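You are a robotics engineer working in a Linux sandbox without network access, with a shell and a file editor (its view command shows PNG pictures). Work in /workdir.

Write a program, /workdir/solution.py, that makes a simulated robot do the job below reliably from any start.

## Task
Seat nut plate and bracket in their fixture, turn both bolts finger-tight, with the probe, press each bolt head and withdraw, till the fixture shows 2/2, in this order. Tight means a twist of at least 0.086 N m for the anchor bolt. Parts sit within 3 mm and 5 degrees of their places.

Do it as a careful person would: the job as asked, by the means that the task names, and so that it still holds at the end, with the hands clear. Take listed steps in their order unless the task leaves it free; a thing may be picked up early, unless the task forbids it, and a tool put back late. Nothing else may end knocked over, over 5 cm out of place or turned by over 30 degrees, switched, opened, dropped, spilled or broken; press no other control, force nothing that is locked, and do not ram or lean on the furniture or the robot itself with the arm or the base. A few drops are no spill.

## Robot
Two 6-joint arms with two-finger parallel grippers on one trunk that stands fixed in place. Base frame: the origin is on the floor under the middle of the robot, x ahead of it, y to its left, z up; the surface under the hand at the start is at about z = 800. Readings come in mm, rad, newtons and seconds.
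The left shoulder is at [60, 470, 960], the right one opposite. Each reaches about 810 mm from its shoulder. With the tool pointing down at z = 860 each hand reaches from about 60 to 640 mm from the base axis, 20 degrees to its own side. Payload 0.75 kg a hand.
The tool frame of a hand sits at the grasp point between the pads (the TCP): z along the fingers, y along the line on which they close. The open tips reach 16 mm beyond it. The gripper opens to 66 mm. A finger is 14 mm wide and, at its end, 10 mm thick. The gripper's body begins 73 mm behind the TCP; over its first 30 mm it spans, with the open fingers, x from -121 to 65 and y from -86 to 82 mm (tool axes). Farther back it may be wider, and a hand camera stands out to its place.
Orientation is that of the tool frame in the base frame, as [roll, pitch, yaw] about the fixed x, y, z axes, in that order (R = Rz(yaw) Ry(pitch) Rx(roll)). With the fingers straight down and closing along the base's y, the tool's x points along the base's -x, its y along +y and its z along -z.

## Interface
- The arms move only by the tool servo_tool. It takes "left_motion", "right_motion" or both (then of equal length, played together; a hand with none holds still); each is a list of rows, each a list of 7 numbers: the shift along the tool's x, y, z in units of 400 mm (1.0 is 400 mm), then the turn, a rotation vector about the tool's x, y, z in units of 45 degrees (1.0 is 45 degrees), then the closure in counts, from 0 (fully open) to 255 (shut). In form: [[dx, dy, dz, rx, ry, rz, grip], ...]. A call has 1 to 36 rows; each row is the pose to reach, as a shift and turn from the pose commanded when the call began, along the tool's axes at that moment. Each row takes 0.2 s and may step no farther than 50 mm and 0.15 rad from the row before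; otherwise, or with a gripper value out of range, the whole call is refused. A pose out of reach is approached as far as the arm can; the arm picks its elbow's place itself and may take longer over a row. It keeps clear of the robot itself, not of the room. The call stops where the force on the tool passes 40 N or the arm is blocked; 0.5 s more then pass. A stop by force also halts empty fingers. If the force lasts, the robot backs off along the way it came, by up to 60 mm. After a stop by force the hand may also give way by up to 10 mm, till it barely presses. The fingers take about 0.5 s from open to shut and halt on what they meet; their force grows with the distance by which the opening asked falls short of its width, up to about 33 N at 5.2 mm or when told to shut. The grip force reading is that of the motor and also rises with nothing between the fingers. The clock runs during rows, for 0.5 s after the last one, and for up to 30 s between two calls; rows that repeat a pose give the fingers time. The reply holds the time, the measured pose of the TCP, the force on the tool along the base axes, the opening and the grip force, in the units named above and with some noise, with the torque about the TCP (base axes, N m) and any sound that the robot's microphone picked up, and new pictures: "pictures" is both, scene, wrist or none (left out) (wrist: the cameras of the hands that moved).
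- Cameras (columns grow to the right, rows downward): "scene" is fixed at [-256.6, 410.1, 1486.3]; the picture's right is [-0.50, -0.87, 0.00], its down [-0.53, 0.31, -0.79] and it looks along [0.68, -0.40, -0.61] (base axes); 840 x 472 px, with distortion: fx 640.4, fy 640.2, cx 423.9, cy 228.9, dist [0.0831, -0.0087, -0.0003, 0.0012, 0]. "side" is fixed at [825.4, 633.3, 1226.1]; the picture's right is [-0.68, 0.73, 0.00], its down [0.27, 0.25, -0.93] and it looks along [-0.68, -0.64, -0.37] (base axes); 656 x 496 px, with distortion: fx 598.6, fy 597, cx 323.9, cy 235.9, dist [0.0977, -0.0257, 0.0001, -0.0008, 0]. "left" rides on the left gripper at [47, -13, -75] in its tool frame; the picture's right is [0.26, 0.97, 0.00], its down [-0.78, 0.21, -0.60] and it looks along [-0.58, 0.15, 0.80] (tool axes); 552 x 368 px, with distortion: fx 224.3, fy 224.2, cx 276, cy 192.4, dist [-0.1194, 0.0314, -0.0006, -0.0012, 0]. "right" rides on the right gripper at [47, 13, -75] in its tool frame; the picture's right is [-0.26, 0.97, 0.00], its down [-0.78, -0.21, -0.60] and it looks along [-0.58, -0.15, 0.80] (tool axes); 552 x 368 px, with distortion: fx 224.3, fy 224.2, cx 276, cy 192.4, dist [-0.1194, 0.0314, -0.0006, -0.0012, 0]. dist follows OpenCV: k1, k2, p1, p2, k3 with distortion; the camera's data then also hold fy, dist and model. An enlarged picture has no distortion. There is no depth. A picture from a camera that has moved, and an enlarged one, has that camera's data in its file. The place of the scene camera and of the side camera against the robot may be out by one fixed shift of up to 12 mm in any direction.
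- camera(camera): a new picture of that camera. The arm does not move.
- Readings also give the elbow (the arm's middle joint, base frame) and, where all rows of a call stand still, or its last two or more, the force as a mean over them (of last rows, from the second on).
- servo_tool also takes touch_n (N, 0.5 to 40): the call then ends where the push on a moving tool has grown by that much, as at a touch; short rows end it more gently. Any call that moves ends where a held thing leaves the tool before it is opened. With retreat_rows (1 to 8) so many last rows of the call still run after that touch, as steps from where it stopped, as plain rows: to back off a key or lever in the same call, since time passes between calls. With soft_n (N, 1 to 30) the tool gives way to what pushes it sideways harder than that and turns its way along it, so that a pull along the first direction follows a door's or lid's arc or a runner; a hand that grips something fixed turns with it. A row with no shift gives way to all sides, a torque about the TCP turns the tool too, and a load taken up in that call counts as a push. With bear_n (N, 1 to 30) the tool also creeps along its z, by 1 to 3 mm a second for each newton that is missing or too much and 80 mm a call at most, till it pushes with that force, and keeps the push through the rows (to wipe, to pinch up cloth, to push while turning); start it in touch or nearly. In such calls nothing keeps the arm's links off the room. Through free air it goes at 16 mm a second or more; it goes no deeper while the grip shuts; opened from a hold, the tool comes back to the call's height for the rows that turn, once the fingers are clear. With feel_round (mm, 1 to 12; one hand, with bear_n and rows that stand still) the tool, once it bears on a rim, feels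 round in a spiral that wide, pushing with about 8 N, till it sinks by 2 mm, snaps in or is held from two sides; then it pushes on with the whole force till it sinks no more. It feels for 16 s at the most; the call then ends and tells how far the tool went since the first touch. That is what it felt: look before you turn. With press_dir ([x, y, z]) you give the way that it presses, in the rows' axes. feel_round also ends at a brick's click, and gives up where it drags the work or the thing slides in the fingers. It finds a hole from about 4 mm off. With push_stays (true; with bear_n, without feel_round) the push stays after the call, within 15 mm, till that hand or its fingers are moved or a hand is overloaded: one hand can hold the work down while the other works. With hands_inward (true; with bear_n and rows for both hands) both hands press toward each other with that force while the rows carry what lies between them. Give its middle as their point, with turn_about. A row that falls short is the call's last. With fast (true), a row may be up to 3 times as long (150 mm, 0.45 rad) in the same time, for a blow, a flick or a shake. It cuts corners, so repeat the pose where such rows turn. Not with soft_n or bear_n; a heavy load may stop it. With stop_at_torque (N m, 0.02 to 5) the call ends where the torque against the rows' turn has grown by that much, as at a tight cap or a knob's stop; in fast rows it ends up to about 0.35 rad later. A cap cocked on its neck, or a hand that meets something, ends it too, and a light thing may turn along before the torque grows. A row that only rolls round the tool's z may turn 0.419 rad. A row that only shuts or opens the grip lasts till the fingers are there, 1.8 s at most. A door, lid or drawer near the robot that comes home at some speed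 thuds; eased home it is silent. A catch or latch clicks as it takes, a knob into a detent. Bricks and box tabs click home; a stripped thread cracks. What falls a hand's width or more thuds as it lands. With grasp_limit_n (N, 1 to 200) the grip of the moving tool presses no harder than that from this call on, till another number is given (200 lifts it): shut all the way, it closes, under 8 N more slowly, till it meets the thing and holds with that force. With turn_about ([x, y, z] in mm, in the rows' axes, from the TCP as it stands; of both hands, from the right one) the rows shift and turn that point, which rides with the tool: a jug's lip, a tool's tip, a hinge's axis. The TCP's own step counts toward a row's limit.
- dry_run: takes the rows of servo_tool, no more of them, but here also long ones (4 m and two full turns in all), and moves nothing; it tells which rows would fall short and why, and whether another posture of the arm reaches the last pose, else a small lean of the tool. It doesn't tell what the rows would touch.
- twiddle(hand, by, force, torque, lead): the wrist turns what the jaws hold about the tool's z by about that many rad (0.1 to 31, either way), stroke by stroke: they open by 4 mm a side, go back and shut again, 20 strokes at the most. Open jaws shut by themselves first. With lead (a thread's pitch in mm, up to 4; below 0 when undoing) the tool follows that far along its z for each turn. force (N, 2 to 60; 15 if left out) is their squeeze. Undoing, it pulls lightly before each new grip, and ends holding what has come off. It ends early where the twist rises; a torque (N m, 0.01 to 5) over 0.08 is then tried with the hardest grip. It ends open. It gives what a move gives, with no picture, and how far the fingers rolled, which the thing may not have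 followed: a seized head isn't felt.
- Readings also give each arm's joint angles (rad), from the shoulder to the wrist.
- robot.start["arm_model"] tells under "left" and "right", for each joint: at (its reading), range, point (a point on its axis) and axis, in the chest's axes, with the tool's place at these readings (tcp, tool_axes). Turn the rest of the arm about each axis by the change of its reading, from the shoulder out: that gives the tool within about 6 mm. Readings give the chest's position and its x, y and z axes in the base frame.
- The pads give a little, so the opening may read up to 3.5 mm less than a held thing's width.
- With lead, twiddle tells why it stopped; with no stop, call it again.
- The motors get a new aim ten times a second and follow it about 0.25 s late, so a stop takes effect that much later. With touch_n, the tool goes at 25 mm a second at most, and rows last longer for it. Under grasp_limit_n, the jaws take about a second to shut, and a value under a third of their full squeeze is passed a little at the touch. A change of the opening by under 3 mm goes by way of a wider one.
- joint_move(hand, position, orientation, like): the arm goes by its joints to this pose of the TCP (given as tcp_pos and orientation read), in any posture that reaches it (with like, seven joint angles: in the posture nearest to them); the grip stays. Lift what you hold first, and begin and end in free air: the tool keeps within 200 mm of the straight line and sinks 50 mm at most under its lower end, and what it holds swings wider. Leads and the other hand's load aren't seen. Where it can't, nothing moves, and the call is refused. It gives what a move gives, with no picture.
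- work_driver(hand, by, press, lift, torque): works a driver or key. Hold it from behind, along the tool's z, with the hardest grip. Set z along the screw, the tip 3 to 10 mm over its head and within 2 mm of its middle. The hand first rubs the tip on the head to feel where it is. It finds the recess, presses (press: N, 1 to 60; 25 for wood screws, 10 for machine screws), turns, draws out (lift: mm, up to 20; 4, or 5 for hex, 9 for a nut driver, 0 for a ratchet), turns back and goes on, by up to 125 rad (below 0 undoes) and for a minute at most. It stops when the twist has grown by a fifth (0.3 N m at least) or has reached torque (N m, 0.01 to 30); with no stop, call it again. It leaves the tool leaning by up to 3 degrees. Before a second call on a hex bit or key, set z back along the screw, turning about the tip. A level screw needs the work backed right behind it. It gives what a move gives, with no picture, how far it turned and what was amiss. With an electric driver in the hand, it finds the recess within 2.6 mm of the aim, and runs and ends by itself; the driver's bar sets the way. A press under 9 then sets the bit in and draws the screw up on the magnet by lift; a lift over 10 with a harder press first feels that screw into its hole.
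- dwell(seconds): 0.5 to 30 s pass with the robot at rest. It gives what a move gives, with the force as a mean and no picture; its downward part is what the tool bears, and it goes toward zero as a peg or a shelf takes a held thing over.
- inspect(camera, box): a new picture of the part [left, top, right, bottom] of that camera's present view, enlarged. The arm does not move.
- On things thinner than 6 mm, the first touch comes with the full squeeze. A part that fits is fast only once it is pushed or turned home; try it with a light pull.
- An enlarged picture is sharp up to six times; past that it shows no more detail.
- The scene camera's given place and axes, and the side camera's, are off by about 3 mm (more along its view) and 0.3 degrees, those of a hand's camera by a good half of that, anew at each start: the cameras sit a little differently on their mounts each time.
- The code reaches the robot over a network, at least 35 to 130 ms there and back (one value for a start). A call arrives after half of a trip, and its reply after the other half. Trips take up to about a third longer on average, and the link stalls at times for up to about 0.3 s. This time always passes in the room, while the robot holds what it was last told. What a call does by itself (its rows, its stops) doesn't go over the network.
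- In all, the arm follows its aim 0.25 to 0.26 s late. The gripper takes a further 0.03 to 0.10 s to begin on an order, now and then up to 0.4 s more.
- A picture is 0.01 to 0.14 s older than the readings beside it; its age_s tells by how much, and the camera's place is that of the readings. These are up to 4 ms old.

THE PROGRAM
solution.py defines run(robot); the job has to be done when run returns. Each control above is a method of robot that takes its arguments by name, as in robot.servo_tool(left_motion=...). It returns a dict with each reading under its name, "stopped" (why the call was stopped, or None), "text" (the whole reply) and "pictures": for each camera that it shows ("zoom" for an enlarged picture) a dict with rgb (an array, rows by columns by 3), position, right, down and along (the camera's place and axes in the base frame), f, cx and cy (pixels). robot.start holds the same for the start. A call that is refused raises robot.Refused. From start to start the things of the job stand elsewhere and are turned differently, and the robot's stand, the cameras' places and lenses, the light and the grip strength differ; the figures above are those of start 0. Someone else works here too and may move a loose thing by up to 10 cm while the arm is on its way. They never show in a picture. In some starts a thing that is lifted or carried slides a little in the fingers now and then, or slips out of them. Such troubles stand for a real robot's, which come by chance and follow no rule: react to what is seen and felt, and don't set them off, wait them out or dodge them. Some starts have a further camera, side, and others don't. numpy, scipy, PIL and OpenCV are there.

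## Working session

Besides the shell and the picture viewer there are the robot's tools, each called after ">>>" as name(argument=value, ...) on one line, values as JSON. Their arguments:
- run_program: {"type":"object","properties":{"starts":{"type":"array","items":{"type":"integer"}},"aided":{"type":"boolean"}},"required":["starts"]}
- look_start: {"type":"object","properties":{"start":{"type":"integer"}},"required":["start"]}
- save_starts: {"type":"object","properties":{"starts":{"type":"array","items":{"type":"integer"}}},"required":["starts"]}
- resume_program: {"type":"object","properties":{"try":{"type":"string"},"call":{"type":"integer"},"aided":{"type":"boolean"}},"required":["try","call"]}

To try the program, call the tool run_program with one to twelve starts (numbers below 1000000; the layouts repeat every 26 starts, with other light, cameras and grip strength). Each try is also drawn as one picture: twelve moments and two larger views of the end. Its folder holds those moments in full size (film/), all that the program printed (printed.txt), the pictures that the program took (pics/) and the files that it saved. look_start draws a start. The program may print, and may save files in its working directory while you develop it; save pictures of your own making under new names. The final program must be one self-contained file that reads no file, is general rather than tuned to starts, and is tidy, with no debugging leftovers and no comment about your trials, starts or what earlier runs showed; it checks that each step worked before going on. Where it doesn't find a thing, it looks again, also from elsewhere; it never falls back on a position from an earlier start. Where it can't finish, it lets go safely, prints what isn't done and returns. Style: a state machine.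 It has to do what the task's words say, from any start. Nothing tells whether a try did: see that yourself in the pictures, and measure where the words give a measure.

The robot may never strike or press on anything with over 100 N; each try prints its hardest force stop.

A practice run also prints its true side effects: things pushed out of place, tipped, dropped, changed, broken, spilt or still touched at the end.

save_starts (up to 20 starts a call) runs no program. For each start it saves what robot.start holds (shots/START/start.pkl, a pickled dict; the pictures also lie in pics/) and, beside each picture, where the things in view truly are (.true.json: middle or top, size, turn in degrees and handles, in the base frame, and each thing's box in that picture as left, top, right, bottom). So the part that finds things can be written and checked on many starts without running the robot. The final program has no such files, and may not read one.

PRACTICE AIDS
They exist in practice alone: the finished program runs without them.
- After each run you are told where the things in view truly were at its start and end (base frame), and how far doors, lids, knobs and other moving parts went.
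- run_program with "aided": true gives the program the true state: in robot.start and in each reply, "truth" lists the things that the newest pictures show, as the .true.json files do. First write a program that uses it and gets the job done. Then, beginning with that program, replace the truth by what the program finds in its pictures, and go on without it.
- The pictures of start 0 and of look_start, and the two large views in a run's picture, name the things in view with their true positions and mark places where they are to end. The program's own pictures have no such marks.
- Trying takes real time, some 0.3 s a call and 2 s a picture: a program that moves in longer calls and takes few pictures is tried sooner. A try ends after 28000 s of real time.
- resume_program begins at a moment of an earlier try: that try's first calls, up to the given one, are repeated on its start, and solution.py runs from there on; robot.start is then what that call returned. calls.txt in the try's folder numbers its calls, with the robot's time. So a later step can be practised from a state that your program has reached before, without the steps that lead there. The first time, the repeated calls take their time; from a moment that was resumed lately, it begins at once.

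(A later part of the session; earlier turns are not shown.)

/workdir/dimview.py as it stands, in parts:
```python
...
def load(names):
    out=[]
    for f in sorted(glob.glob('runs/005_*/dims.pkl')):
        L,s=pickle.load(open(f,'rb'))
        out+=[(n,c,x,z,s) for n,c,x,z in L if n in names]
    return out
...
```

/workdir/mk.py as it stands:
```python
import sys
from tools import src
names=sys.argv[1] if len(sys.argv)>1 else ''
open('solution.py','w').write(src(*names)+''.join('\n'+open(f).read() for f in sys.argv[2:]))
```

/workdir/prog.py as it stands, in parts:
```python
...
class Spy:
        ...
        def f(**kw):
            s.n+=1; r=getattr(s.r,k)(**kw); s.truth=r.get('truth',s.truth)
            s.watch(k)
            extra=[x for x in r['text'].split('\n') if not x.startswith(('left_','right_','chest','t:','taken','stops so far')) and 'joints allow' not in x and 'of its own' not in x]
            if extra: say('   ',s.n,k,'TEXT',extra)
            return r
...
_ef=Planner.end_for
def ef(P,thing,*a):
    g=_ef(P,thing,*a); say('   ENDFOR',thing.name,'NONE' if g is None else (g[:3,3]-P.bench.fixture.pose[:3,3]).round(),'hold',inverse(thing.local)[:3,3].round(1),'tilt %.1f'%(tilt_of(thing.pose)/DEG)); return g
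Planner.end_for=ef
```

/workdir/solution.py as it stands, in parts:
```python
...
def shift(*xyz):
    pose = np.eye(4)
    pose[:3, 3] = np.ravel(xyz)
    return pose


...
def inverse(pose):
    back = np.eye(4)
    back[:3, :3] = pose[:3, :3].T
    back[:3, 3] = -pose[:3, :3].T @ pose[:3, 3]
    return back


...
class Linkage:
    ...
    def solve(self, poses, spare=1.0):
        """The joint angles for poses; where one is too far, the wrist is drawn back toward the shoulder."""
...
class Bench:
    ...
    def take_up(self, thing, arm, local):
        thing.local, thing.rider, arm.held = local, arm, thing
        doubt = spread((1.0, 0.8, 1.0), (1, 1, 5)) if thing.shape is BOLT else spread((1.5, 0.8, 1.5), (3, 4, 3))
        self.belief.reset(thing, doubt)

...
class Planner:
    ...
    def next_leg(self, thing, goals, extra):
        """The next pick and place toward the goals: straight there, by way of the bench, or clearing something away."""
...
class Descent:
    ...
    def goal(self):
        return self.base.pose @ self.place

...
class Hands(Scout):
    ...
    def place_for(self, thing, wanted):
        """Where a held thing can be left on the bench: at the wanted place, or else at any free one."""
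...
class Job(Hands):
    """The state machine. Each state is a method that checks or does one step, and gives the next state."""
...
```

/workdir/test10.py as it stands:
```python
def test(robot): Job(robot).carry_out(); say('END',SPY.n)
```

>>> run_program(starts=[145,155,154,133,136,141,137,142], aided=true)

```text
start 145: the program ran to its end; ended at 296 s after 81 calls; force stops 0; side effects: none; picture: runs/045_start145/film.png
truly, at the start (base frame, mm): nut plate middle [467.0, 163.0, 807.0], turned 1.0 degrees; anchor bracket middle [431.0, -1.0, 819.0], turned 124.0 degrees; anchor bolt middle [359.0, -304.0, 813.0], turned 170.0 degrees; anchor bolt middle [501.0, -173.0, 813.0], turned 24.0 degrees; probe middle [496.0, -262.0, 890.0], turned -19.0 degrees; bracket fixture middle [357.0, -160.0, 844.0], turned -90.0 degrees; bolt block middle [305.0, -350.0, 811.0], turned -90.0 degrees; left nest clamp middle [605.0, 81.0, 882.0], turned to 0.0 degrees (shut 0.0, open 100.0); alignment pin middle [545.0, 150.0, 827.0], turned -70.0 degrees; alignment pin middle [545.0, 185.0, 827.0], turned -90.0 degrees; right nest clamp middle [605.0, -401.0, 882.0], turned to 0.0 degrees (shut 0.0, open 100.0); flange bolt middle [545.0, 265.0, 826.0], turned -44.0 degrees; shop rag middle [373.0, -592.0, 801.0]; flange bolt middle [580.0, 265.0, 826.0], turned 25.0 degrees; flange bolt middle [545.0, 310.0, 826.0], turned -67.0 degrees; seat pan middle [629.0, -160.0, 843.0], turned -90.0 degrees
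truly, at the end (base frame, mm): nut plate middle [467.0, 163.0, 807.0], turned 1.0 degrees; anchor bracket middle [431.0, -1.0, 819.0], turned 124.0 degrees; anchor bolt middle [359.0, -304.0, 813.0], turned 170.0 degrees; anchor bolt middle [501.0, -173.0, 813.0], turned 24.0 degrees; probe middle [495.0, -263.0, 906.0], turned -19.0 degrees; bracket fixture middle [357.0, -160.0, 844.0], turned -90.0 degrees; right nest clamp middle [605.0, -401.0, 882.0], turned to 0.0 degrees (shut 0.0, open 100.0); seat pan middle [629.0, -160.0, 843.0], turned -90.0 degrees; bolt block middle [305.0, -350.0, 811.0], turned -90.0 degrees; right bench drawer middle [390.0, -200.0, 677.0], slid to 0.0 (shut 0.0, open 330.0); direction switch middle [614.0, 590.0, 1075.0], slid to 0.0 (shut 0.0, open 12.0); battery pack middle [620.0, 620.0, 1119.0], turned -90.0 degrees; battery pack middle [700.0, -530.0, 826.0], turned -90.0 degrees; left nest clamp middle [605.0, 81.0, 882.0], turned to 0.0 degrees (shut 0.0, open 100.0); cordless nutrunner middle [620.0, 620.0, 953.0], turned -90.0 degrees; flange bolt middle [545.0, 355.0, 826.0], turned -90.0 degrees
truly, parts that move: left nest clamp turns from 0 (shut) to 100 (open) degrees: 0 at the start, 0 to 0 on the way, 0 at the end; right nest clamp turns from 0 (shut) to 100 (open) degrees: 0 at the start, 0 to 0 on the way, 0 at the end; right bench drawer slides from 0 (shut) to 330 (open) mm: 0 at the start, 0 to 0 on the way, 0 at the end; direction switch slides from 0 (shut) to 12 (open) mm: 0 at the start, 0 to 0 on the way, 0 at the end; test bolt turns from 0 (shut) to 790 (open) degrees: 0 at the start, 0 to 0 on the way, 0 at the end; nutrunner trigger slides from 0 (shut) to 6 (open) mm: -0 at the start, -0 to -0 on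 the way, -0 at the end
EXC

start 155: the program ran to its end; ended at 310 s after 92 calls; force stops 0; side effects: none; picture: runs/045_start155/film.png
truly, at the start (base frame, mm): nut plate middle [378.0, 289.0, 807.0], turned 177.0 degrees; anchor bracket middle [310.0, 493.0, 819.0], turned -75.0 degrees; anchor bolt middle [482.0, 184.0, 813.0], turned 62.0 degrees; anchor bolt middle [387.0, -144.0, 813.0], turned 130.0 degrees; probe middle [461.0, 133.0, 878.0], turned -81.0 degrees; bracket fixture middle [358.0, 140.0, 844.0], turned -90.0 degrees; bolt block middle [305.0, -50.0, 811.0], turned -90.0 degrees; right nest clamp middle [605.0, -101.0, 882.0], turned to 0.0 degrees (shut 0.0, open 100.0); shop rag middle [373.0, -292.0, 801.0]; right bench drawer middle [390.0, 100.0, 677.0], slid to 0.0 (shut 0.0, open 330.0); left nest clamp middle [605.0, 381.0, 882.0], turned to 0.0 degrees (shut 0.0, open 100.0); seat pan middle [630.0, 140.0, 843.0], turned -90.0 degrees; alignment pin middle [545.0, 450.0, 827.0], turned -70.0 degrees
truly, at the end (base frame, mm): nut plate middle [378.0, 289.0, 807.0], turned 177.0 degrees; anchor bracket middle [310.0, 493.0, 819.0], turned -75.0 degrees; anchor bolt middle [482.0, 184.0, 813.0], turned 62.0 degrees; anchor bolt middle [387.0, -144.0, 813.0], turned 130.0 degrees; probe middle [457.0, 135.0, 929.0], turned -81.0 degrees; bracket fixture middle [358.0, 140.0, 844.0], turned -90.0 degrees; seat pan middle [630.0, 140.0, 843.0], turned -90.0 degrees; bolt block middle [305.0, -50.0, 811.0], turned -90.0 degrees; right bench drawer middle [390.0, 100.0, 677.0], slid to 0.0 (shut 0.0, open 330.0); right nest clamp middle [605.0, -101.0, 882.0], turned to 0.0 degrees (shut 0.0, open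 100.0); left nest clamp middle [605.0, 381.0, 882.0], turned to 0.0 degrees (shut 0.0, open 100.0); shop rag middle [373.0, -292.0, 801.0]; alignment pin middle [545.0, 450.0, 827.0], turned -70.0 degrees; alignment pin middle [545.0, 485.0, 827.0], turned -90.0 degrees
truly, parts that move: right nest clamp turns from 0 (shut) to 100 (open) degrees: 0 at the start, 0 to 0 on the way, 0 at the end; right bench drawer slides from 0 (shut) to 330 (open) mm: 0 at the start, 0 to 0 on the way, 0 at the end; left nest clamp turns from 0 (shut) to 100 (open) degrees: 0 at the start, 0 to 0 on the way, 0 at the end
EXC

start 154: the program ran to its end; ended at 1166 s after 539 calls; force stops 0; side effects: none; picture: runs/045_start154/film.png
truly, at the start (base frame, mm): nut plate middle [390.0, 210.0, 807.0], turned -28.0 degrees; anchor bracket middle [518.0, 365.0, 819.0], turned -131.0 degrees; anchor bolt middle [461.0, -87.0, 813.0], turned 143.0 degrees; anchor bolt middle [391.0, -240.0, 818.0], turned -102.0 degrees; probe middle [562.0, 177.0, 890.0], turned -16.0 degrees; bracket fixture middle [458.0, 40.0, 844.0], turned -90.0 degrees; bolt block middle [415.0, -198.0, 811.0], turned -108.0 degrees; right bench drawer middle [490.0, 0.0, 677.0], slid to 0.0 (shut 0.0, open 330.0)
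truly, at the end (base frame, mm): nut plate middle [440.0, 40.0, 819.0], turned -90.0 degrees; anchor bracket middle [447.0, 40.0, 845.0], turned -90.0 degrees; anchor bolt middle [441.0, 70.0, 827.0], turned 147.0 degrees; anchor bolt middle [440.0, 10.0, 827.0], turned 9.0 degrees; probe middle [465.0, 339.0, 906.0], turned -4.0 degrees; bracket fixture middle [458.0, 40.0, 844.0], turned -90.0 degrees; alignment pin middle [645.0, 350.0, 827.0], turned -70.0 degrees; alignment pin middle [645.0, 385.0, 827.0], turned -90.0 degrees; flange bolt middle [645.0, 465.0, 826.0], turned -44.0 degrees; left nest clamp middle [705.0, 280.0, 882.0], turned to 0.0 degrees (shut 0.0, open 100.0); flange bolt middle [680.0, 465.0, 826.0], turned 25.0 degrees; flange bolt middle [680.0, 510.0, 826.0], turned 2.0 degrees; bolt tray middle [680.0, 510.0, 818.0], turned -90.0 degrees; flange bolt middle [715.0, 510.0, 826.0], turned 71.0 degrees; shop rag middle [473.0, -392.0, 801.0]; scrap dish middle [820.0, 460.0, 815.0], turned -88.0 degrees
truly, parts that move: right bench drawer slides from 0 (shut) to 330 (open) mm: 0 at the start, 0 to 0 on the way, 0 at the end; left nest clamp turns from 0 (shut) to 100 (open) degrees: 0 at the start, 0 to 0 on the way, 0 at the end; right nest clamp turns from 0 (shut) to 100 (open) degrees: 0 at the start, 0 to 0 on the way, 0 at the end
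EXC

start 133: the program ran to its end; ended at 1208 s after 563 calls; force stops 0; side effects: none; picture: runs/045_start133/film.png
truly, at the start (base frame, mm): nut plate middle [260.0, 138.0, 807.0], turned 106.0 degrees; anchor bracket middle [338.0, 328.0, 819.0], turned 48.0 degrees; anchor bolt middle [443.0, -50.0, 813.0], turned 125.0 degrees; anchor bolt middle [263.0, -73.0, 813.0], turned 119.0 degrees; probe middle [472.0, 143.0, 890.0], turned 96.0 degrees; bracket fixture middle [358.0, 40.0, 844.0], turned -90.0 degrees; bolt block middle [305.0, -150.0, 811.0], turned -90.0 degrees; right nest clamp middle [605.0, -201.0, 882.0], turned to 0.0 degrees (shut 0.0, open 100.0); right bench drawer middle [390.0, 0.0, 677.0], slid to 0.0 (shut 0.0, open 330.0); shop rag middle [373.0, -392.0, 801.0]; left nest clamp middle [605.0, 281.0, 882.0], turned to 0.0 degrees (shut 0.0, open 100.0); seat pan middle [630.0, 40.0, 843.0], turned -90.0 degrees; alignment pin middle [545.0, 350.0, 827.0], turned -70.0 degrees
truly, at the end (base frame, mm): nut plate middle [340.0, 40.0, 819.0], turned 89.0 degrees; anchor bracket middle [347.0, 41.0, 845.0], turned -90.0 degrees; anchor bolt middle [340.0, 70.0, 827.0], turned 59.0 degrees; anchor bolt middle [340.0, 10.0, 827.0], turned 69.0 degrees; probe middle [415.0, -149.0, 898.0], turned 7.0 degrees; bracket fixture middle [358.0, 40.0, 844.0], turned -90.0 degrees; shop rag middle [373.0, -392.0, 801.0]; flange bolt middle [545.0, 465.0, 826.0], turned -44.0 degrees; flange bolt middle [545.0, 510.0, 826.0], turned -67.0 degrees; flange bolt middle [545.0, 555.0, 826.0], turned -90.0 degrees; alignment pin middle [545.0, 385.0, 827.0], turned -90.0 degrees; flange bolt middle [580.0, 465.0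, 826.0], turned 25.0 degrees; flange bolt middle [580.0, 510.0, 826.0], turned 2.0 degrees; alignment pin middle [545.0, 350.0, 827.0], turned -70.0 degrees; flange bolt middle [580.0, 555.0, 826.0], turned -21.0 degrees; bolt tray middle [580.0, 510.0, 818.0], turned -90.0 degrees
truly, parts that move: right nest clamp turns from 0 (shut) to 100 (open) degrees: 0 at the start, 0 to 0 on the way, 0 at the end; right bench drawer slides from 0 (shut) to 330 (open) mm: 0 at the start, 0 to 0 on the way, 0 at the end; left nest clamp turns from 0 (shut) to 100 (open) degrees: 0 at the start, 0 to 0 on the way, 0 at the end
The job is done.

start 136: the program ran to its end; ended at 618 s after 187 calls; force stops 0; side effects: anchor bolt1 is still touched; picture: runs/045_start136/film.png
truly, at the start (base frame, mm): nut plate middle [512.0, 204.0, 807.0], turned -10.0 degrees; anchor bracket middle [452.0, 348.0, 819.0], turned -56.0 degrees; anchor bolt middle [492.0, -81.0, 813.0], turned -46.0 degrees; anchor bolt middle [352.0, 80.0, 813.0], turned -33.0 degrees; probe middle [402.0, -253.0, 890.0], turned 76.0 degrees; bracket fixture middle [458.0, 40.0, 844.0], turned -90.0 degrees; bolt block middle [405.0, -150.0, 811.0], turned -90.0 degrees; shop rag middle [473.0, -392.0, 801.0]; right nest clamp middle [705.0, -201.0, 882.0], turned to 0.0 degrees (shut 0.0, open 100.0); right bench drawer middle [490.0, 0.0, 677.0], slid to 0.0 (shut 0.0, open 330.0); left nest clamp middle [705.0, 280.0, 882.0], turned to 0.0 degrees (shut 0.0, open 100.0); alignment pin middle [645.0, 350.0, 827.0], turned -70.0 degrees
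truly, at the end (base frame, mm): nut plate middle [441.0, 39.0, 819.0], turned -90.0 degrees; anchor bracket middle [447.0, 40.0, 845.0], turned -90.0 degrees; anchor bolt middle [492.0, -81.0, 813.0], turned -46.0 degrees; anchor bolt middle [339.0, 160.0, 831.0], turned 94.0 degrees; probe middle [402.0, -253.0, 890.0], turned 76.0 degrees; bracket fixture middle [458.0, 40.0, 844.0], turned -90.0 degrees; right bench drawer middle [490.0, 0.0, 677.0], slid to 0.0 (shut 0.0, open 330.0); bolt block middle [405.0, -150.0, 811.0], turned -90.0 degrees; shop rag middle [473.0, -392.0, 801.0]; alignment pin middle [645.0, 350.0, 827.0], turned -70.0 degrees; alignment pin middle [645.0, 385.0, 827.0], turned -90.0 degrees; left nest clamp middle [705.0, 280.0, 882.0], turned to 0.0 degrees (shut 0.0, open 100.0); seat pan middle [730.0, 40.0, 843.0], turned -90.0 degrees
truly, parts that move: right nest clamp turns from 0 (shut) to 100 (open) degrees: 0 at the start, 0 to 0 on the way, 0 at the end; right bench drawer slides from 0 (shut) to 330 (open) mm: 0 at the start, 0 to 0 on the way, 0 at the end; left nest clamp turns from 0 (shut) to 100 (open) degrees: 0 at the start, 0 to 0 on the way, 0 at the end; test bolt turns from 0 (shut) to 790 (open) degrees: 0 at the start, 0 to 0 on the way, 0 at the end
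EXC

start 141: the program ran to its end; ended at 1088 s after 525 calls; force stops 0; side effects: none; picture: runs/045_start141/film.png
truly, at the start (base frame, mm): nut plate middle [255.0, 16.0, 807.0], turned 107.0 degrees; anchor bracket middle [399.0, 307.0, 819.0], turned -83.0 degrees; anchor bolt middle [445.0, -278.0, 813.0], turned -70.0 degrees; anchor bolt middle [292.0, -317.0, 813.0], turned -22.0 degrees; probe middle [458.0, 94.0, 890.0], turned -78.0 degrees; bracket fixture middle [357.0, -10.0, 844.0], turned -90.0 degrees; bolt block middle [305.0, -200.0, 811.0], turned -90.0 degrees; left nest clamp middle [605.0, 231.0, 882.0], turned to 0.0 degrees (shut 0.0, open 100.0); right nest clamp middle [605.0, -251.0, 882.0], turned to 0.0 degrees (shut 0.0, open 100.0); alignment pin middle [545.0, 300.0, 827.0], turned -70.0 degrees; alignment pin middle [545.0, 335.0, 827.0], turned -90.0 degrees; seat pan middle [629.0, -10.0, 843.0], turned -90.0 degrees; shop rag middle [373.0, -442.0, 801.0]; flange bolt middle [545.0, 415.0, 826.0], turned -44.0 degrees; flange bolt middle [580.0, 415.0, 826.0], turned 25.0 degrees; flange bolt middle [545.0, 460.0, 826.0], turned -67.0 degrees
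truly, at the end (base frame, mm): nut plate middle [340.0, -10.0, 819.0], turned 90.0 degrees; anchor bracket middle [347.0, -10.0, 845.0], turned -90.0 degrees; anchor bolt middle [340.0, 20.0, 827.0], turned -32.0 degrees; anchor bolt middle [340.0, -40.0, 827.0], turned -23.0 degrees; probe middle [359.0, 330.0, 903.0], turned -49.0 degrees; bracket fixture middle [357.0, -10.0, 844.0], turned -90.0 degrees; alignment pin middle [545.0, 335.0, 827.0], turned -90.0 degrees; alignment pin middle [545.0, 300.0, 827.0], turned -70.0 degrees; flange bolt middle [545.0, 415.0, 826.0], turned -44.0 degrees; flange bolt middle [545.0, 460.0, 826.0], turned -67.0 degrees; flange bolt middle [580.0, 415.0, 826.0], turned 25.0 degrees; left nest clamp middle [605.0, 231.0, 882.0], turned to 0.0 degrees (shut 0.0, open 100.0); flange bolt middle [545.0, 505.0, 826.0], turned -90.0 degrees; flange bolt middle [580.0, 460.0, 826.0], turned 2.0 degrees; bolt tray middle [580.0, 460.0, 818.0], turned -90.0 degrees; shop rag middle [373.0, -442.0, 801.0]
truly, parts that move: left nest clamp turns from 0 (shut) to 100 (open) degrees: 0 at the start, 0 to 0 on the way, 0 at the end; right nest clamp turns from 0 (shut) to 100 (open) degrees: 0 at the start, 0 to 0 on the way, 0 at the end; right bench drawer slides from 0 (shut) to 330 (open) mm: 0 at the start, 0 to 0 on the way, 0 at the end
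EXC

start 137: the program ran to its end; ended at 1078 s after 515 calls; force stops 0; side effects: none; picture: runs/045_start137/film.png
truly, at the start (base frame, mm): nut plate middle [290.0, 150.0, 807.0], turned -119.0 degrees; anchor bracket middle [425.0, 176.0, 819.0], turned -80.0 degrees; anchor bolt middle [460.0, -270.0, 813.0], turned -118.0 degrees; anchor bolt middle [470.0, -161.0, 813.0], turned 127.0 degrees; probe middle [474.0, -98.0, 890.0], turned 59.0 degrees; bracket fixture middle [357.0, -60.0, 844.0], turned -90.0 degrees; bolt block middle [305.0, -250.0, 811.0], turned -90.0 degrees; right nest clamp middle [605.0, -301.0, 882.0], turned to 0.0 degrees (shut 0.0, open 100.0); shop rag middle [373.0, -492.0, 801.0]; seat pan middle [629.0, -60.0, 843.0], turned -90.0 degrees; left nest clamp middle [605.0, 181.0, 882.0], turned to 0.0 degrees (shut 0.0, open 100.0); right bench drawer middle [390.0, -100.0, 677.0], slid to 0.0 (shut 0.0, open 330.0); alignment pin middle [545.0, 250.0, 827.0], turned -70.0 degrees; alignment pin middle [545.0, 285.0, 827.0], turned -90.0 degrees
truly, at the end (base frame, mm): nut plate middle [341.0, -59.0, 819.0], turned -90.0 degrees; anchor bracket middle [347.0, -60.0, 845.0], turned -90.0 degrees; anchor bolt middle [341.0, -89.0, 827.0], turned -164.0 degrees; anchor bolt middle [341.0, -29.0, 827.0], turned 129.0 degrees; probe middle [416.0, -250.0, 898.0], turned 59.0 degrees; bracket fixture middle [357.0, -60.0, 844.0], turned -90.0 degrees; shop rag middle [373.0, -492.0, 801.0]; bolt block middle [305.0, -250.0, 811.0], turned -90.0 degrees; flange bolt middle [545.0, 455.0, 826.0], turned -90.0 degrees; flange bolt middle [545.0, 410.0, 826.0], turned -67.0 degrees; flange bolt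 middle [545.0, 365.0, 826.0], turned -44.0 degrees; flange bolt middle [580.0, 455.0, 826.0], turned -21.0 degrees; flange bolt middle [580.0, 410.0, 826.0], turned 2.0 degrees; test bolt middle [600.0, 575.0, 856.0], turned to 0.0 degrees (shut 0.0, open 790.0); bolt tray middle [580.0, 410.0, 818.0], turned -90.0 degrees; flange bolt middle [580.0, 365.0, 826.0], turned 25.0 degrees
truly, parts that move: right nest clamp turns from 0 (shut) to 100 (open) degrees: 0 at the start, 0 to 0 on the way, 0 at the end; left nest clamp turns from 0 (shut) to 100 (open) degrees: 0 at the start, 0 to 0 on the way, 0 at the end; right bench drawer slides from 0 (shut) to 330 (open) mm: 0 at the start, 0 to 0 on the way, 0 at the end; test bolt turns from 0 (shut) to 790 (open) degrees: 0 at the start, 0 to 0 on the way, 0 at the end; direction switch slides from 0 (shut) to 12 (open) mm: 0 at the start, 0 to 0 on the way, 0 at the end
The job is done.

start 142: the program ran to its end; ended at 541 s after 191 calls; force stops 0; side effects: anchor bolt0 is still touched; picture: runs/045_start142/film.png
truly, at the start (base frame, mm): nut plate middle [306.0, 177.0, 807.0], turned 41.0 degrees; anchor bracket middle [419.0, 252.0, 819.0], turned 83.0 degrees; anchor bolt middle [258.0, -123.0, 813.0], turned 134.0 degrees; anchor bolt middle [318.0, -304.0, 813.0], turned 45.0 degrees; probe middle [379.0, -309.0, 890.0], turned 23.0 degrees; bracket fixture middle [357.0, -10.0, 844.0], turned -90.0 degrees; bolt block middle [305.0, -200.0, 811.0], turned -90.0 degrees; shop rag middle [373.0, -442.0, 801.0]; right nest clamp middle [605.0, -251.0, 882.0], turned to 0.0 degrees (shut 0.0, open 100.0); right bench drawer middle [390.0, -50.0, 677.0], slid to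 0.0 (shut 0.0, open 330.0); left nest clamp middle [605.0, 231.0, 882.0], turned to 0.0 degrees (shut 0.0, open 100.0); seat pan middle [629.0, -10.0, 843.0], turned -90.0 degrees; alignment pin middle [545.0, 300.0, 827.0], turned -70.0 degrees; alignment pin middle [545.0, 335.0, 827.0], turned -90.0 degrees
truly, at the end (base frame, mm): nut plate middle [340.0, -11.0, 819.0], turned 90.0 degrees; anchor bracket middle [347.0, -10.0, 845.0], turned -90.0 degrees; anchor bolt middle [263.0, -38.0, 829.0], turned -9.0 degrees; anchor bolt middle [318.0, -304.0, 813.0], turned 45.0 degrees; probe middle [379.0, -309.0, 890.0], turned 23.0 degrees; bracket fixture middle [357.0, -10.0, 844.0], turned -90.0 degrees; bolt block middle [305.0, -200.0, 811.0], turned -90.0 degrees; right bench drawer middle [390.0, -50.0, 677.0], slid to 0.0 (shut 0.0, open 330.0); shop rag middle [373.0, -442.0, 801.0]; seat pan middle [629.0, -10.0, 843.0], turned -90.0 degrees; right nest clamp middle [605.0, -251.0, 882.0], turned to 0.0 degrees (shut 0.0, open 100.0); left nest clamp middle [605.0, 231.0, 882.0], turned to 0.0 degrees (shut 0.0, open 100.0); alignment pin middle [545.0, 300.0, 827.0], turned -70.0 degrees
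truly, parts that move: right nest clamp turns from 0 (shut) to 100 (open) degrees: 0 at the start, 0 to 0 on the way, 0 at the end; right bench drawer slides from 0 (shut) to 330 (open) mm: 0 at the start, 0 to 0 on the way, 0 at the end; left nest clamp turns from 0 (shut) to 100 (open) degrees: 0 at the start, 0 to 0 on the way, 0 at the end
EXC
```

```bash
cd /workdir; for s in 145 155 154 136 141 142; do echo == $s; tail -n 7 runs/045_start$s/log.txt | grep -v '\^\^\|~~~' | cut -c1-200; done
```

```text
== 145
  File "solution.py", line 2069, in put_down
    way = Descent(thing, fixture, inverse(fixture.pose) @ self.place_for(thing, place))
  File "solution.py", line 2056, in place_for
    goal = self.planner.end_for(thing, turned_copies(thing.shape, wanted), grace=grace)
TypeError: ef() got an unexpected keyword argument 'grace'
== 155
  File "solution.py", line 2069, in put_down
    way = Descent(thing, fixture, inverse(fixture.pose) @ self.place_for(thing, place))
  File "solution.py", line 2056, in place_for
    goal = self.planner.end_for(thing, turned_copies(thing.shape, wanted), grace=grace)
TypeError: ef() got an unexpected keyword argument 'grace'
== 154
  File "solution.py", line 2069, in put_down
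    way = Descent(thing, fixture, inverse(fixture.pose) @ self.place_for(thing, place))
  File "solution.py", line 2056, in place_for
    goal = self.planner.end_for(thing, turned_copies(thing.shape, wanted), grace=grace)
TypeError: ef() got an unexpected keyword argument 'grace'
== 136
  File "solution.py", line 2069, in put_down
    way = Descent(thing, fixture, inverse(fixture.pose) @ self.place_for(thing, place))
  File "solution.py", line 2056, in place_for
    goal = self.planner.end_for(thing, turned_copies(thing.shape, wanted), grace=grace)
TypeError: ef() got an unexpected keyword argument 'grace'
== 141
  File "solution.py", line 2069, in put_down
    way = Descent(thing, fixture, inverse(fixture.pose) @ self.place_for(thing, place))
  File "solution.py", line 2056, in place_for
    goal = self.planner.end_for(thing, turned_copies(thing.shape, wanted), grace=grace)
TypeError: ef() got an unexpected keyword argument 'grace'
== 142
  File "solution.py", line 2069, in put_down
    way = Descent(thing, fixture, inverse(fixture.pose) @ self.place_for(thing, place))
  File "solution.py", line 2056, in place_for
    goal = self.planner.end_for(thing, turned_copies(thing.shape, wanted), grace=grace)
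TypeError: ef() got an unexpected keyword argument 'grace'
```

```bash
cd /workdir; sed -i 's/def ef(P,thing,\*a):/def ef(P,thing,*a,**k):/; s/g=_ef(P,thing,\*a);/g=_ef(P,thing,*a,**k);/' prog.py; grep -n "def ef\|_ef(" prog.py | cut -c1-70; python mk.py abcdefghijklm prog.py test10.py; cat > t9.py <<'E'
import pickle,types,os,numpy as np
os.chdir('/tmp'); g={}; exec(open('/workdir/solution.py').read(),g); globals().update(g)
class R: 
    start=pickle.load(open('/workdir/shots/15/start.pkl','rb')); Refused=RuntimeError
H=Job(R); b=H.bench; d=pickle.load(open('/workdir/runs/045_start136/'+sorted(f for f in os.listdir('/workdir/runs/045_start136') if f.startswith('leg'))[-1],'rb'))
for t in list(b.things):
    n,pose,ex,loose=next(x for x in d['things'] if x[0]==t.name); t.local=pose; t.examined=ex
    if not loose and t in b.loose: b.loose.remove(t)
for a,(q,o) in zip(H.arms,d['arms']): a.q=q; a.offsets=o
g['SPY']=types.SimpleNamespace(n=0,truth=None)
t=next(t for t in b.things if t.name==d['thing']); leg=H.planner.next_leg(t,d['goals'],d['extra']); a=leg.arm
a.q=a.linkage.solve(shift(0,0,18)@leg.thing.pose@leg.grasp.hold)-a.offsets; a.gap=leg.grasp.width; b.take_up(leg.thing,a,inverse(leg.grasp.hold))
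print(leg.interim,leg.goal[:3,3],H.place_for(leg.thing,leg.goal)[:3,3],H.place_for(leg.thing,None)[:3,3])
E
python t9.py; for s in 154 133 141 137; do grep -E "SETBACK|LEG" runs/045_start$s/log.txt | cut -c1-100 | tail -4; done
```

```text
105:def ef(P,thing,*a,**k):
106:    g=_ef(P,thing,*a,**k); say('   ENDFOR',thing.name,'NONE' if g 
True [446.66 289.78 804.15] [446.66 289.78 804.15] [404.83 299.73 804.15]
LEG first bolt right cost 5.1  w 16 at [-5.  0. 37.] lean 32/32 3.5s
LEG second bolt right cost 2.7  w 16 at [ 1.  1. 36.] lean 10/13 0.9s
LEG probe left cost 1.9  w 34 at [ -4.   2. 149.] lean 24/24 0.4s
LEG probe left cost 14.2 interim w 34 at [ -6.  -3. 148.] lean 40/40 18.8s
LEG second bolt right cost 2.8  w 16 at [-1.  2. 38.] lean 16/16 3.1s
LEG first bolt right cost 0.4  w 16 at [-0. -1. 36.] lean 8/8 1.6s
LEG probe left cost 0.4  w 34 at [ -1.   1. 150.] lean 8/8 0.6s
LEG probe left cost 12.2  w 34 at [ -4.  -7. 146.] lean 56/56 26.1s
LEG second bolt right cost 0.5  w 16 at [-1. -0. 36.] lean 8/8 2.7s
LEG first bolt right cost 0.1  w 16 at [ 0.  0. 36.] lean 0/0 1.1s
LEG probe left cost 0.9  w 34 at [ -1.   2. 150.] lean 16/16 0.4s
LEG probe left cost 10.7 interim w 34 at [ -0.   0. 150.] lean 0/0 22.5s
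LEG bracket left cost 9.8  w 3 at [30.  5. 43.] lean 24/24 39.4s
LEG second bolt right cost 4.0  w 16 at [-3. -2. 38.] lean 24/24 3.7s
LEG first bolt right cost 0.9  w 16 at [-0. -0. 36.] lean 0/1 1.4s
LEG probe right cost 0.9  w 34 at [ -2.  -1. 150.] lean 16/16 0.6s
```

```bash
cd /workdir; grep -E "STATE|SETBACK|LEG|LOCATED.*bolt|TRUTHNEW anchor bolt|gap asked 0" runs/045_start136/log.txt | cut -c1-150 | tail -12;  grep -E "LEG|SETBACK" runs/044_start136/log.txt | cut -c1-150 | tail -2; ls runs/045_start136/leg*
```

```text
    113 gap asked 0.0 got 23.2 200
STATE seat_plate 131 20 min
STATE seat_bracket 137 20 min
LEG bracket left cost 7.2  w 3 at [30.  3. 40.] lean 16/16 3.5s
    148 gap asked 0.0 got 2.5 200
STATE seat_bracket 167 21 min
STATE start_bolt 173 22 min
LEG second bolt left cost 11.3 interim w 16 at [-8.  8. 25.] lean 16/30 20.2s
    183 gap asked 0.0 got 15.8 5
    184 gap asked 0.0 got 15.2 15
    185 gap asked 0.0 got 14.9 200
    186 TRUTHNEW anchor bolt [339.0, 160.0, 831.0] 94.0 104
SETBACK the first bolt is not where it was
LEG first bolt left cost 12.2 interim w 16 at [-10.   8.  25.] lean 16/31 23.3s
runs/045_start136/leg101.pkl
runs/045_start136/leg137.pkl
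runs/045_start136/leg173.pkl
```

```bash
cd /workdir; grep -E "LOCATED|TRUTHNEW anchor bolt" runs/045_start136/log.txt | cut -c1-150 | head -12; grep -E "TRUTHNEW anchor bolt" runs/044_start136/log.txt | cut -c1-150; python - <<'E'
import json,glob
for f in glob.glob('shots/6/pics/*scene.true.json'):
    for x in json.load(open(f)):
        if x['name']=='anchor bolt': print(x)
E
```

```text
    1 TRUTHNEW anchor bolt [492.0, -81.0, 813.0] -46.0 0
    1 TRUTHNEW anchor bolt [352.0, 80.0, 813.0] -33.0 0
LOCATED probe [ 399.1 -255.1  889.9] tilt 0.1 TRUE ([402.0, -253.0, 890.0], 76.0, 0) 8 calls 36s
LOCATED holder [ 511.9 -153.3  829.1] tilt 0.2 TRUE None 4 calls 67s
LOCATED block [ 401.6 -152.8  810.9] tilt 0.1 TRUE ([405.0, -150.0, 811.0], -90.0, 0) 6 calls 49s
LOCATED bracket [450.  346.7 818.9] tilt 0.1 TRUE ([452.0, 348.0, 819.0], -56.0, 0) 5 calls 71s
LOCATED nut plate [508.2 202.9 807. ] tilt 0.1 TRUE ([512.0, 204.0, 807.0], -10.0, 0) 4 calls 73s
    64 TRUTHNEW anchor bolt [348.0, 153.0, 810.0] 112.0 76
    65 TRUTHNEW anchor bolt [344.0, 163.0, 810.0] 110.0 82
LOCATED first bolt [486.7 -84.5 812.8] tilt 0.0 TRUE ([492.0, -81.0, 813.0], -46.0, 0) 38 calls 589s
LOCATED second bolt [335.8 160.9 812.1] tilt 112.0 TRUE ([339.0, 163.0, 811.0], 88.0, 105) 7 calls 129s
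LOCATED nut plate [436.   38.8 817.5] tilt 1.5 TRUE ([441.0, 39.0, 819.0], -90.0, 0) 6 calls 34s
    1 TRUTHNEW anchor bolt [492.0, -81.0, 813.0] -46.0 0
    1 TRUTHNEW anchor bolt [352.0, 80.0, 813.0] -33.0 0
    158 TRUTHNEW anchor bolt [356.0, 24.0, 811.0] -150.0 112
    207 TRUTHNEW anchor bolt [355.0, 23.0, 830.0] -149.0 112Traceback (most recent call last):
  File "<stdin>", line 4, in <module>
TypeError: string indices must be integers, not 'str'
```

>>> run_program(starts=[145,155,154,136,141,142], aided=true)

```text
start 145: the program ran to its end; ended at 955 s after 303 calls; force stops 0; side effects: none; picture: runs/046_start145/film.png
truly, at the start (base frame, mm): nut plate middle [467.0, 163.0, 807.0], turned 1.0 degrees; anchor bracket middle [431.0, -1.0, 819.0], turned 124.0 degrees; anchor bolt middle [359.0, -304.0, 813.0], turned 170.0 degrees; anchor bolt middle [501.0, -173.0, 813.0], turned 24.0 degrees; probe middle [496.0, -262.0, 890.0], turned -19.0 degrees; bracket fixture middle [357.0, -160.0, 844.0], turned -90.0 degrees; bolt block middle [305.0, -350.0, 811.0], turned -90.0 degrees; left nest clamp middle [605.0, 81.0, 882.0], turned to 0.0 degrees (shut 0.0, open 100.0); alignment pin middle [545.0, 150.0, 827.0], turned -70.0 degrees; alignment pin middle [545.0, 185.0, 827.0], turned -90.0 degrees; right nest clamp middle [605.0, -401.0, 882.0], turned to 0.0 degrees (shut 0.0, open 100.0); flange bolt middle [545.0, 265.0, 826.0], turned -44.0 degrees; shop rag middle [373.0, -592.0, 801.0]; flange bolt middle [580.0, 265.0, 826.0], turned 25.0 degrees; flange bolt middle [545.0, 310.0, 826.0], turned -67.0 degrees; seat pan middle [629.0, -160.0, 843.0], turned -90.0 degrees
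truly, at the end (base frame, mm): nut plate middle [467.0, 163.0, 807.0], turned 1.0 degrees; anchor bracket middle [324.0, 138.0, 819.0], turned 90.0 degrees; anchor bolt middle [359.0, -304.0, 813.0], turned 170.0 degrees; anchor bolt middle [365.0, 21.0, 811.0], turned -65.0 degrees; probe middle [469.0, -463.0, 890.0], turned -44.0 degrees; bracket fixture middle [357.0, -160.0, 844.0], turned -90.0 degrees; seat pan middle [629.0, -160.0, 843.0], turned -90.0 degrees; right nest clamp middle [605.0, -401.0, 882.0], turned to 0.0 degrees (shut 0.0, open 100.0); bolt block middle [305.0, -350.0, 811.0], turned -90.0 degrees; right bench drawer middle [390.0, -200.0, 677.0], slid to 0.0 (shut 0.0, open 330.0); left nest clamp middle [605.0, 81.0, 882.0], turned to 0.0 degrees (shut 0.0, open 100.0); direction switch middle [614.0, 590.0, 1075.0], slid to 0.0 (shut 0.0, open 12.0); battery pack middle [700.0, -530.0, 826.0], turned -90.0 degrees; battery pack middle [620.0, 620.0, 1119.0], turned -90.0 degrees; cordless nutrunner middle [620.0, 620.0, 953.0], turned -90.0 degrees; flange bolt middle [545.0, 355.0, 826.0], turned -90.0 degrees
truly, parts that move: left nest clamp turns from 0 (shut) to 100 (open) degrees: 0 at the start, 0 to 0 on the way, 0 at the end; right nest clamp turns from 0 (shut) to 100 (open) degrees: 0 at the start, 0 to 0 on the way, 0 at the end; right bench drawer slides from 0 (shut) to 330 (open) mm: 0 at the start, 0 to 0 on the way, 0 at the end; direction switch slides from 0 (shut) to 12 (open) mm: 0 at the start, 0 to 0 on the way, 0 at the end; test bolt turns from 0 (shut) to 790 (open) degrees: 0 at the start, 0 to 0 on the way, 0 at the end; nutrunner trigger slides from 0 (shut) to 6 (open) mm: -0 at the start, -0 to -0 on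 the way, -0 at the end
ABORT

start 155: the program ran to its end; ended at 1947 s after 801 calls; force stops 0; side effects: none; picture: runs/046_start155/film.png
truly, at the start (base frame, mm): nut plate middle [378.0, 289.0, 807.0], turned 177.0 degrees; anchor bracket middle [310.0, 493.0, 819.0], turned -75.0 degrees; anchor bolt middle [482.0, 184.0, 813.0], turned 62.0 degrees; anchor bolt middle [387.0, -144.0, 813.0], turned 130.0 degrees; probe middle [461.0, 133.0, 878.0], turned -81.0 degrees; bracket fixture middle [358.0, 140.0, 844.0], turned -90.0 degrees; bolt block middle [305.0, -50.0, 811.0], turned -90.0 degrees; right nest clamp middle [605.0, -101.0, 882.0], turned to 0.0 degrees (shut 0.0, open 100.0); shop rag middle [373.0, -292.0, 801.0]; right bench drawer middle [390.0, 100.0, 677.0], slid to 0.0 (shut 0.0, open 330.0); left nest clamp middle [605.0, 381.0, 882.0], turned to 0.0 degrees (shut 0.0, open 100.0); seat pan middle [630.0, 140.0, 843.0], turned -90.0 degrees; alignment pin middle [545.0, 450.0, 827.0], turned -70.0 degrees
truly, at the end (base frame, mm): nut plate middle [340.0, 140.0, 819.0], turned 89.0 degrees; anchor bracket middle [347.0, 140.0, 845.0], turned -90.0 degrees; anchor bolt middle [340.0, 110.0, 827.0], turned 30.0 degrees; anchor bolt middle [340.0, 170.0, 827.0], turned 144.0 degrees; probe middle [415.0, -49.0, 898.0], turned 137.0 degrees; bracket fixture middle [358.0, 140.0, 844.0], turned -90.0 degrees; shop rag middle [373.0, -292.0, 801.0]; alignment pin middle [545.0, 485.0, 827.0], turned -90.0 degrees; alignment pin middle [545.0, 450.0, 827.0], turned -70.0 degrees; flange bolt middle [545.0, 565.0, 826.0], turned -44.0 degrees; flange bolt middle [545.0, 610.0, 826.0], turned -67.0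 degrees; left nest clamp middle [605.0, 381.0, 882.0], turned to 0.0 degrees (shut 0.0, open 100.0); flange bolt middle [580.0, 565.0, 826.0], turned 25.0 degrees; bolt tray middle [580.0, 610.0, 818.0], turned -90.0 degrees
truly, parts that move: right nest clamp turns from 0 (shut) to 100 (open) degrees: 0 at the start, 0 to 0 on the way, 0 at the end; right bench drawer slides from 0 (shut) to 330 (open) mm: 0 at the start, 0 to 0 on the way, 0 at the end; left nest clamp turns from 0 (shut) to 100 (open) degrees: 0 at the start, 0 to 0 on the way, 0 at the end; scanner trigger slides from 0 (shut) to 4 (open) mm: -0 at the start, -0 to -0 on the way, -0 at the end
The job is done.

start 154: the program ran to its end; ended at 1837 s after 821 calls; force stops 1, the hardest at 40 N; side effects: none; picture: runs/046_start154/film.png
truly, at the start (base frame, mm): nut plate middle [390.0, 210.0, 807.0], turned -28.0 degrees; anchor bracket middle [518.0, 365.0, 819.0], turned -131.0 degrees; anchor bolt middle [461.0, -87.0, 813.0], turned 143.0 degrees; anchor bolt middle [391.0, -240.0, 818.0], turned -102.0 degrees; probe middle [562.0, 177.0, 890.0], turned -16.0 degrees; bracket fixture middle [458.0, 40.0, 844.0], turned -90.0 degrees; bolt block middle [415.0, -198.0, 811.0], turned -108.0 degrees; right bench drawer middle [490.0, 0.0, 677.0], slid to 0.0 (shut 0.0, open 330.0)
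truly, at the end (base frame, mm): nut plate middle [440.0, 39.0, 819.0], turned -91.0 degrees; anchor bracket middle [447.0, 40.0, 845.0], turned -90.0 degrees; anchor bolt middle [440.0, 69.0, 827.0], turned 179.0 degrees; anchor bolt middle [440.0, 9.0, 827.0], turned 133.0 degrees; probe middle [515.0, -149.0, 898.0], turned 15.0 degrees; bracket fixture middle [458.0, 40.0, 844.0], turned -90.0 degrees; shop rag middle [473.0, -392.0, 801.0]; bolt block middle [415.0, -198.0, 811.0], turned -108.0 degrees; flange bolt middle [645.0, 465.0, 826.0], turned -44.0 degrees
truly, parts that move: right bench drawer slides from 0 (shut) to 330 (open) mm: 0 at the start, 0 to 0 on the way, 0 at the end; left nest clamp turns from 0 (shut) to 100 (open) degrees: 0 at the start, 0 to 0 on the way, 0 at the end; right nest clamp turns from 0 (shut) to 100 (open) degrees: 0 at the start, 0 to 0 on the way, 0 at the end; test bolt turns from 0 (shut) to 790 (open) degrees: 0 at the start, 0 to 0 on the way, 0 at the end
The job is done.

start 136: the program ran to its end; ended at 1460 s after 629 calls; force stops 0; side effects: none; picture: runs/046_start136/film.png
truly, at the start (base frame, mm): nut plate middle [512.0, 204.0, 807.0], turned -10.0 degrees; anchor bracket middle [452.0, 348.0, 819.0], turned -56.0 degrees; anchor bolt middle [492.0, -81.0, 813.0], turned -46.0 degrees; anchor bolt middle [352.0, 80.0, 813.0], turned -33.0 degrees; probe middle [402.0, -253.0, 890.0], turned 76.0 degrees; bracket fixture middle [458.0, 40.0, 844.0], turned -90.0 degrees; bolt block middle [405.0, -150.0, 811.0], turned -90.0 degrees; shop rag middle [473.0, -392.0, 801.0]; right nest clamp middle [705.0, -201.0, 882.0], turned to 0.0 degrees (shut 0.0, open 100.0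); right bench drawer middle [490.0, 0.0, 677.0], slid to 0.0 (shut 0.0, open 330.0); left nest clamp middle [705.0, 280.0, 882.0], turned to 0.0 degrees (shut 0.0, open 100.0); alignment pin middle [645.0, 350.0, 827.0], turned -70.0 degrees
truly, at the end (base frame, mm): nut plate middle [440.0, 40.0, 819.0], turned -90.0 degrees; anchor bracket middle [447.0, 40.0, 845.0], turned -90.0 degrees; anchor bolt middle [440.0, 10.0, 827.0], turned -6.0 degrees; anchor bolt middle [440.0, 70.0, 827.0], turned -66.0 degrees; probe middle [517.0, -150.0, 898.0], turned 92.0 degrees; bracket fixture middle [458.0, 40.0, 844.0], turned -90.0 degrees; shop rag middle [473.0, -392.0, 801.0]; bolt block middle [405.0, -150.0, 811.0], turned -90.0 degrees
truly, parts that move: right nest clamp turns from 0 (shut) to 100 (open) degrees: 0 at the start, 0 to 0 on the way, 0 at the end; right bench drawer slides from 0 (shut) to 330 (open) mm: 0 at the start, 0 to 0 on the way, 0 at the end; left nest clamp turns from 0 (shut) to 100 (open) degrees: 0 at the start, 0 to 0 on the way, 0 at the end; test bolt turns from 0 (shut) to 790 (open) degrees: 0 at the start, 0 to 0 on the way, 0 at the end
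The job is done.

start 141: the program ran to its end; ended at 1505 s after 760 calls; force stops 0; side effects: none; picture: runs/046_start141/film.png
truly, at the start (base frame, mm): nut plate middle [255.0, 16.0, 807.0], turned 107.0 degrees; anchor bracket middle [399.0, 307.0, 819.0], turned -83.0 degrees; anchor bolt middle [445.0, -278.0, 813.0], turned -70.0 degrees; anchor bolt middle [292.0, -317.0, 813.0], turned -22.0 degrees; probe middle [458.0, 94.0, 890.0], turned -78.0 degrees; bracket fixture middle [357.0, -10.0, 844.0], turned -90.0 degrees; bolt block middle [305.0, -200.0, 811.0], turned -90.0 degrees; left nest clamp middle [605.0, 231.0, 882.0], turned to 0.0 degrees (shut 0.0, open 100.0); right nest clamp middle [605.0, -251.0, 882.0], turned to 0.0 degrees (shut 0.0, open 100.0); alignment pin middle [545.0, 300.0, 827.0], turned -70.0 degrees; alignment pin middle [545.0, 335.0, 827.0], turned -90.0 degrees; seat pan middle [629.0, -10.0, 843.0], turned -90.0 degrees; shop rag middle [373.0, -442.0, 801.0]; flange bolt middle [545.0, 415.0, 826.0], turned -44.0 degrees; flange bolt middle [580.0, 415.0, 826.0], turned 25.0 degrees; flange bolt middle [545.0, 460.0, 826.0], turned -67.0 degrees
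truly, at the end (base frame, mm): nut plate middle [340.0, -10.0, 819.0], turned 89.0 degrees; anchor bracket middle [347.0, -10.0, 845.0], turned -90.0 degrees; anchor bolt middle [340.0, 20.0, 827.0], turned -79.0 degrees; anchor bolt middle [340.0, -40.0, 827.0], turned -22.0 degrees; probe middle [415.0, -199.0, 898.0], turned -103.0 degrees; bracket fixture middle [357.0, -10.0, 844.0], turned -90.0 degrees; shop rag middle [373.0, -442.0, 801.0]; flange bolt middle [545.0, 460.0, 826.0], turned -67.0 degrees; flange bolt middle [545.0, 505.0, 826.0], turned -90.0 degrees; flange bolt middle [545.0, 415.0, 826.0], turned -44.0 degrees; flange bolt middle [580.0, 460.0, 826.0], turned 2.0 degrees; flange bolt middle [580.0, 505.0, 826.0], turned -21.0 degrees; flange bolt middle [580.0, 415.0, 826.0], turned 25.0 degrees; bolt block middle [305.0, -200.0, 811.0], turned -90.0 degrees; alignment pin middle [545.0, 335.0, 827.0], turned -90.0 degrees; bolt tray middle [580.0, 460.0, 818.0], turned -90.0 degrees
truly, parts that move: left nest clamp turns from 0 (shut) to 100 (open) degrees: 0 at the start, 0 to 0 on the way, 0 at the end; right nest clamp turns from 0 (shut) to 100 (open) degrees: 0 at the start, 0 to 0 on the way, 0 at the end; right bench drawer slides from 0 (shut) to 330 (open) mm: 0 at the start, 0 to 0 on the way, 0 at the end
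The job is done.

start 142: the program ran to its end; ended at 1049 s after 511 calls; force stops 0; side effects: none; picture: runs/046_start142/film.png
truly, at the start (base frame, mm): nut plate middle [306.0, 177.0, 807.0], turned 41.0 degrees; anchor bracket middle [419.0, 252.0, 819.0], turned 83.0 degrees; anchor bolt middle [258.0, -123.0, 813.0], turned 134.0 degrees; anchor bolt middle [318.0, -304.0, 813.0], turned 45.0 degrees; probe middle [379.0, -309.0, 890.0], turned 23.0 degrees; bracket fixture middle [357.0, -10.0, 844.0], turned -90.0 degrees; bolt block middle [305.0, -200.0, 811.0], turned -90.0 degrees; shop rag middle [373.0, -442.0, 801.0]; right nest clamp middle [605.0, -251.0, 882.0], turned to 0.0 degrees (shut 0.0, open 100.0); right bench drawer middle [390.0, -50.0, 677.0], slid to 0.0 (shut 0.0, open 330.0); left nest clamp middle [605.0, 231.0, 882.0], turned to 0.0 degrees (shut 0.0, open 100.0); seat pan middle [629.0, -10.0, 843.0], turned -90.0 degrees; alignment pin middle [545.0, 300.0, 827.0], turned -70.0 degrees; alignment pin middle [545.0, 335.0, 827.0], turned -90.0 degrees
truly, at the end (base frame, mm): nut plate middle [340.0, -10.0, 819.0], turned 90.0 degrees; anchor bracket middle [347.0, -10.0, 845.0], turned -90.0 degrees; anchor bolt middle [340.0, 20.0, 827.0], turned 113.0 degrees; anchor bolt middle [339.0, -40.0, 827.0], turned 69.0 degrees; probe middle [414.0, -199.0, 898.0], turned 30.0 degrees; bracket fixture middle [357.0, -10.0, 844.0], turned -90.0 degrees; shop rag middle [373.0, -442.0, 801.0]; flange bolt middle [545.0, 460.0, 826.0], turned -67.0 degrees; flange bolt middle [545.0, 505.0, 826.0], turned -90.0 degrees; flange bolt middle [545.0, 415.0, 826.0], turned -44.0 degrees; flange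 bolt middle [580.0, 460.0, 826.0], turned 2.0 degrees; flange bolt middle [580.0, 505.0, 826.0], turned -21.0 degrees; bolt block middle [305.0, -200.0, 811.0], turned -90.0 degrees; flange bolt middle [580.0, 415.0, 826.0], turned 25.0 degrees; alignment pin middle [545.0, 335.0, 827.0], turned -90.0 degrees; bolt tray middle [580.0, 460.0, 818.0], turned -90.0 degrees
truly, parts that move: right nest clamp turns from 0 (shut) to 100 (open) degrees: 0 at the start, 0 to 0 on the way, 0 at the end; right bench drawer slides from 0 (shut) to 330 (open) mm: 0 at the start, 0 to 0 on the way, 0 at the end; left nest clamp turns from 0 (shut) to 100 (open) degrees: 0 at the start, 0 to 0 on the way, 0 at the end
The job is done.
```

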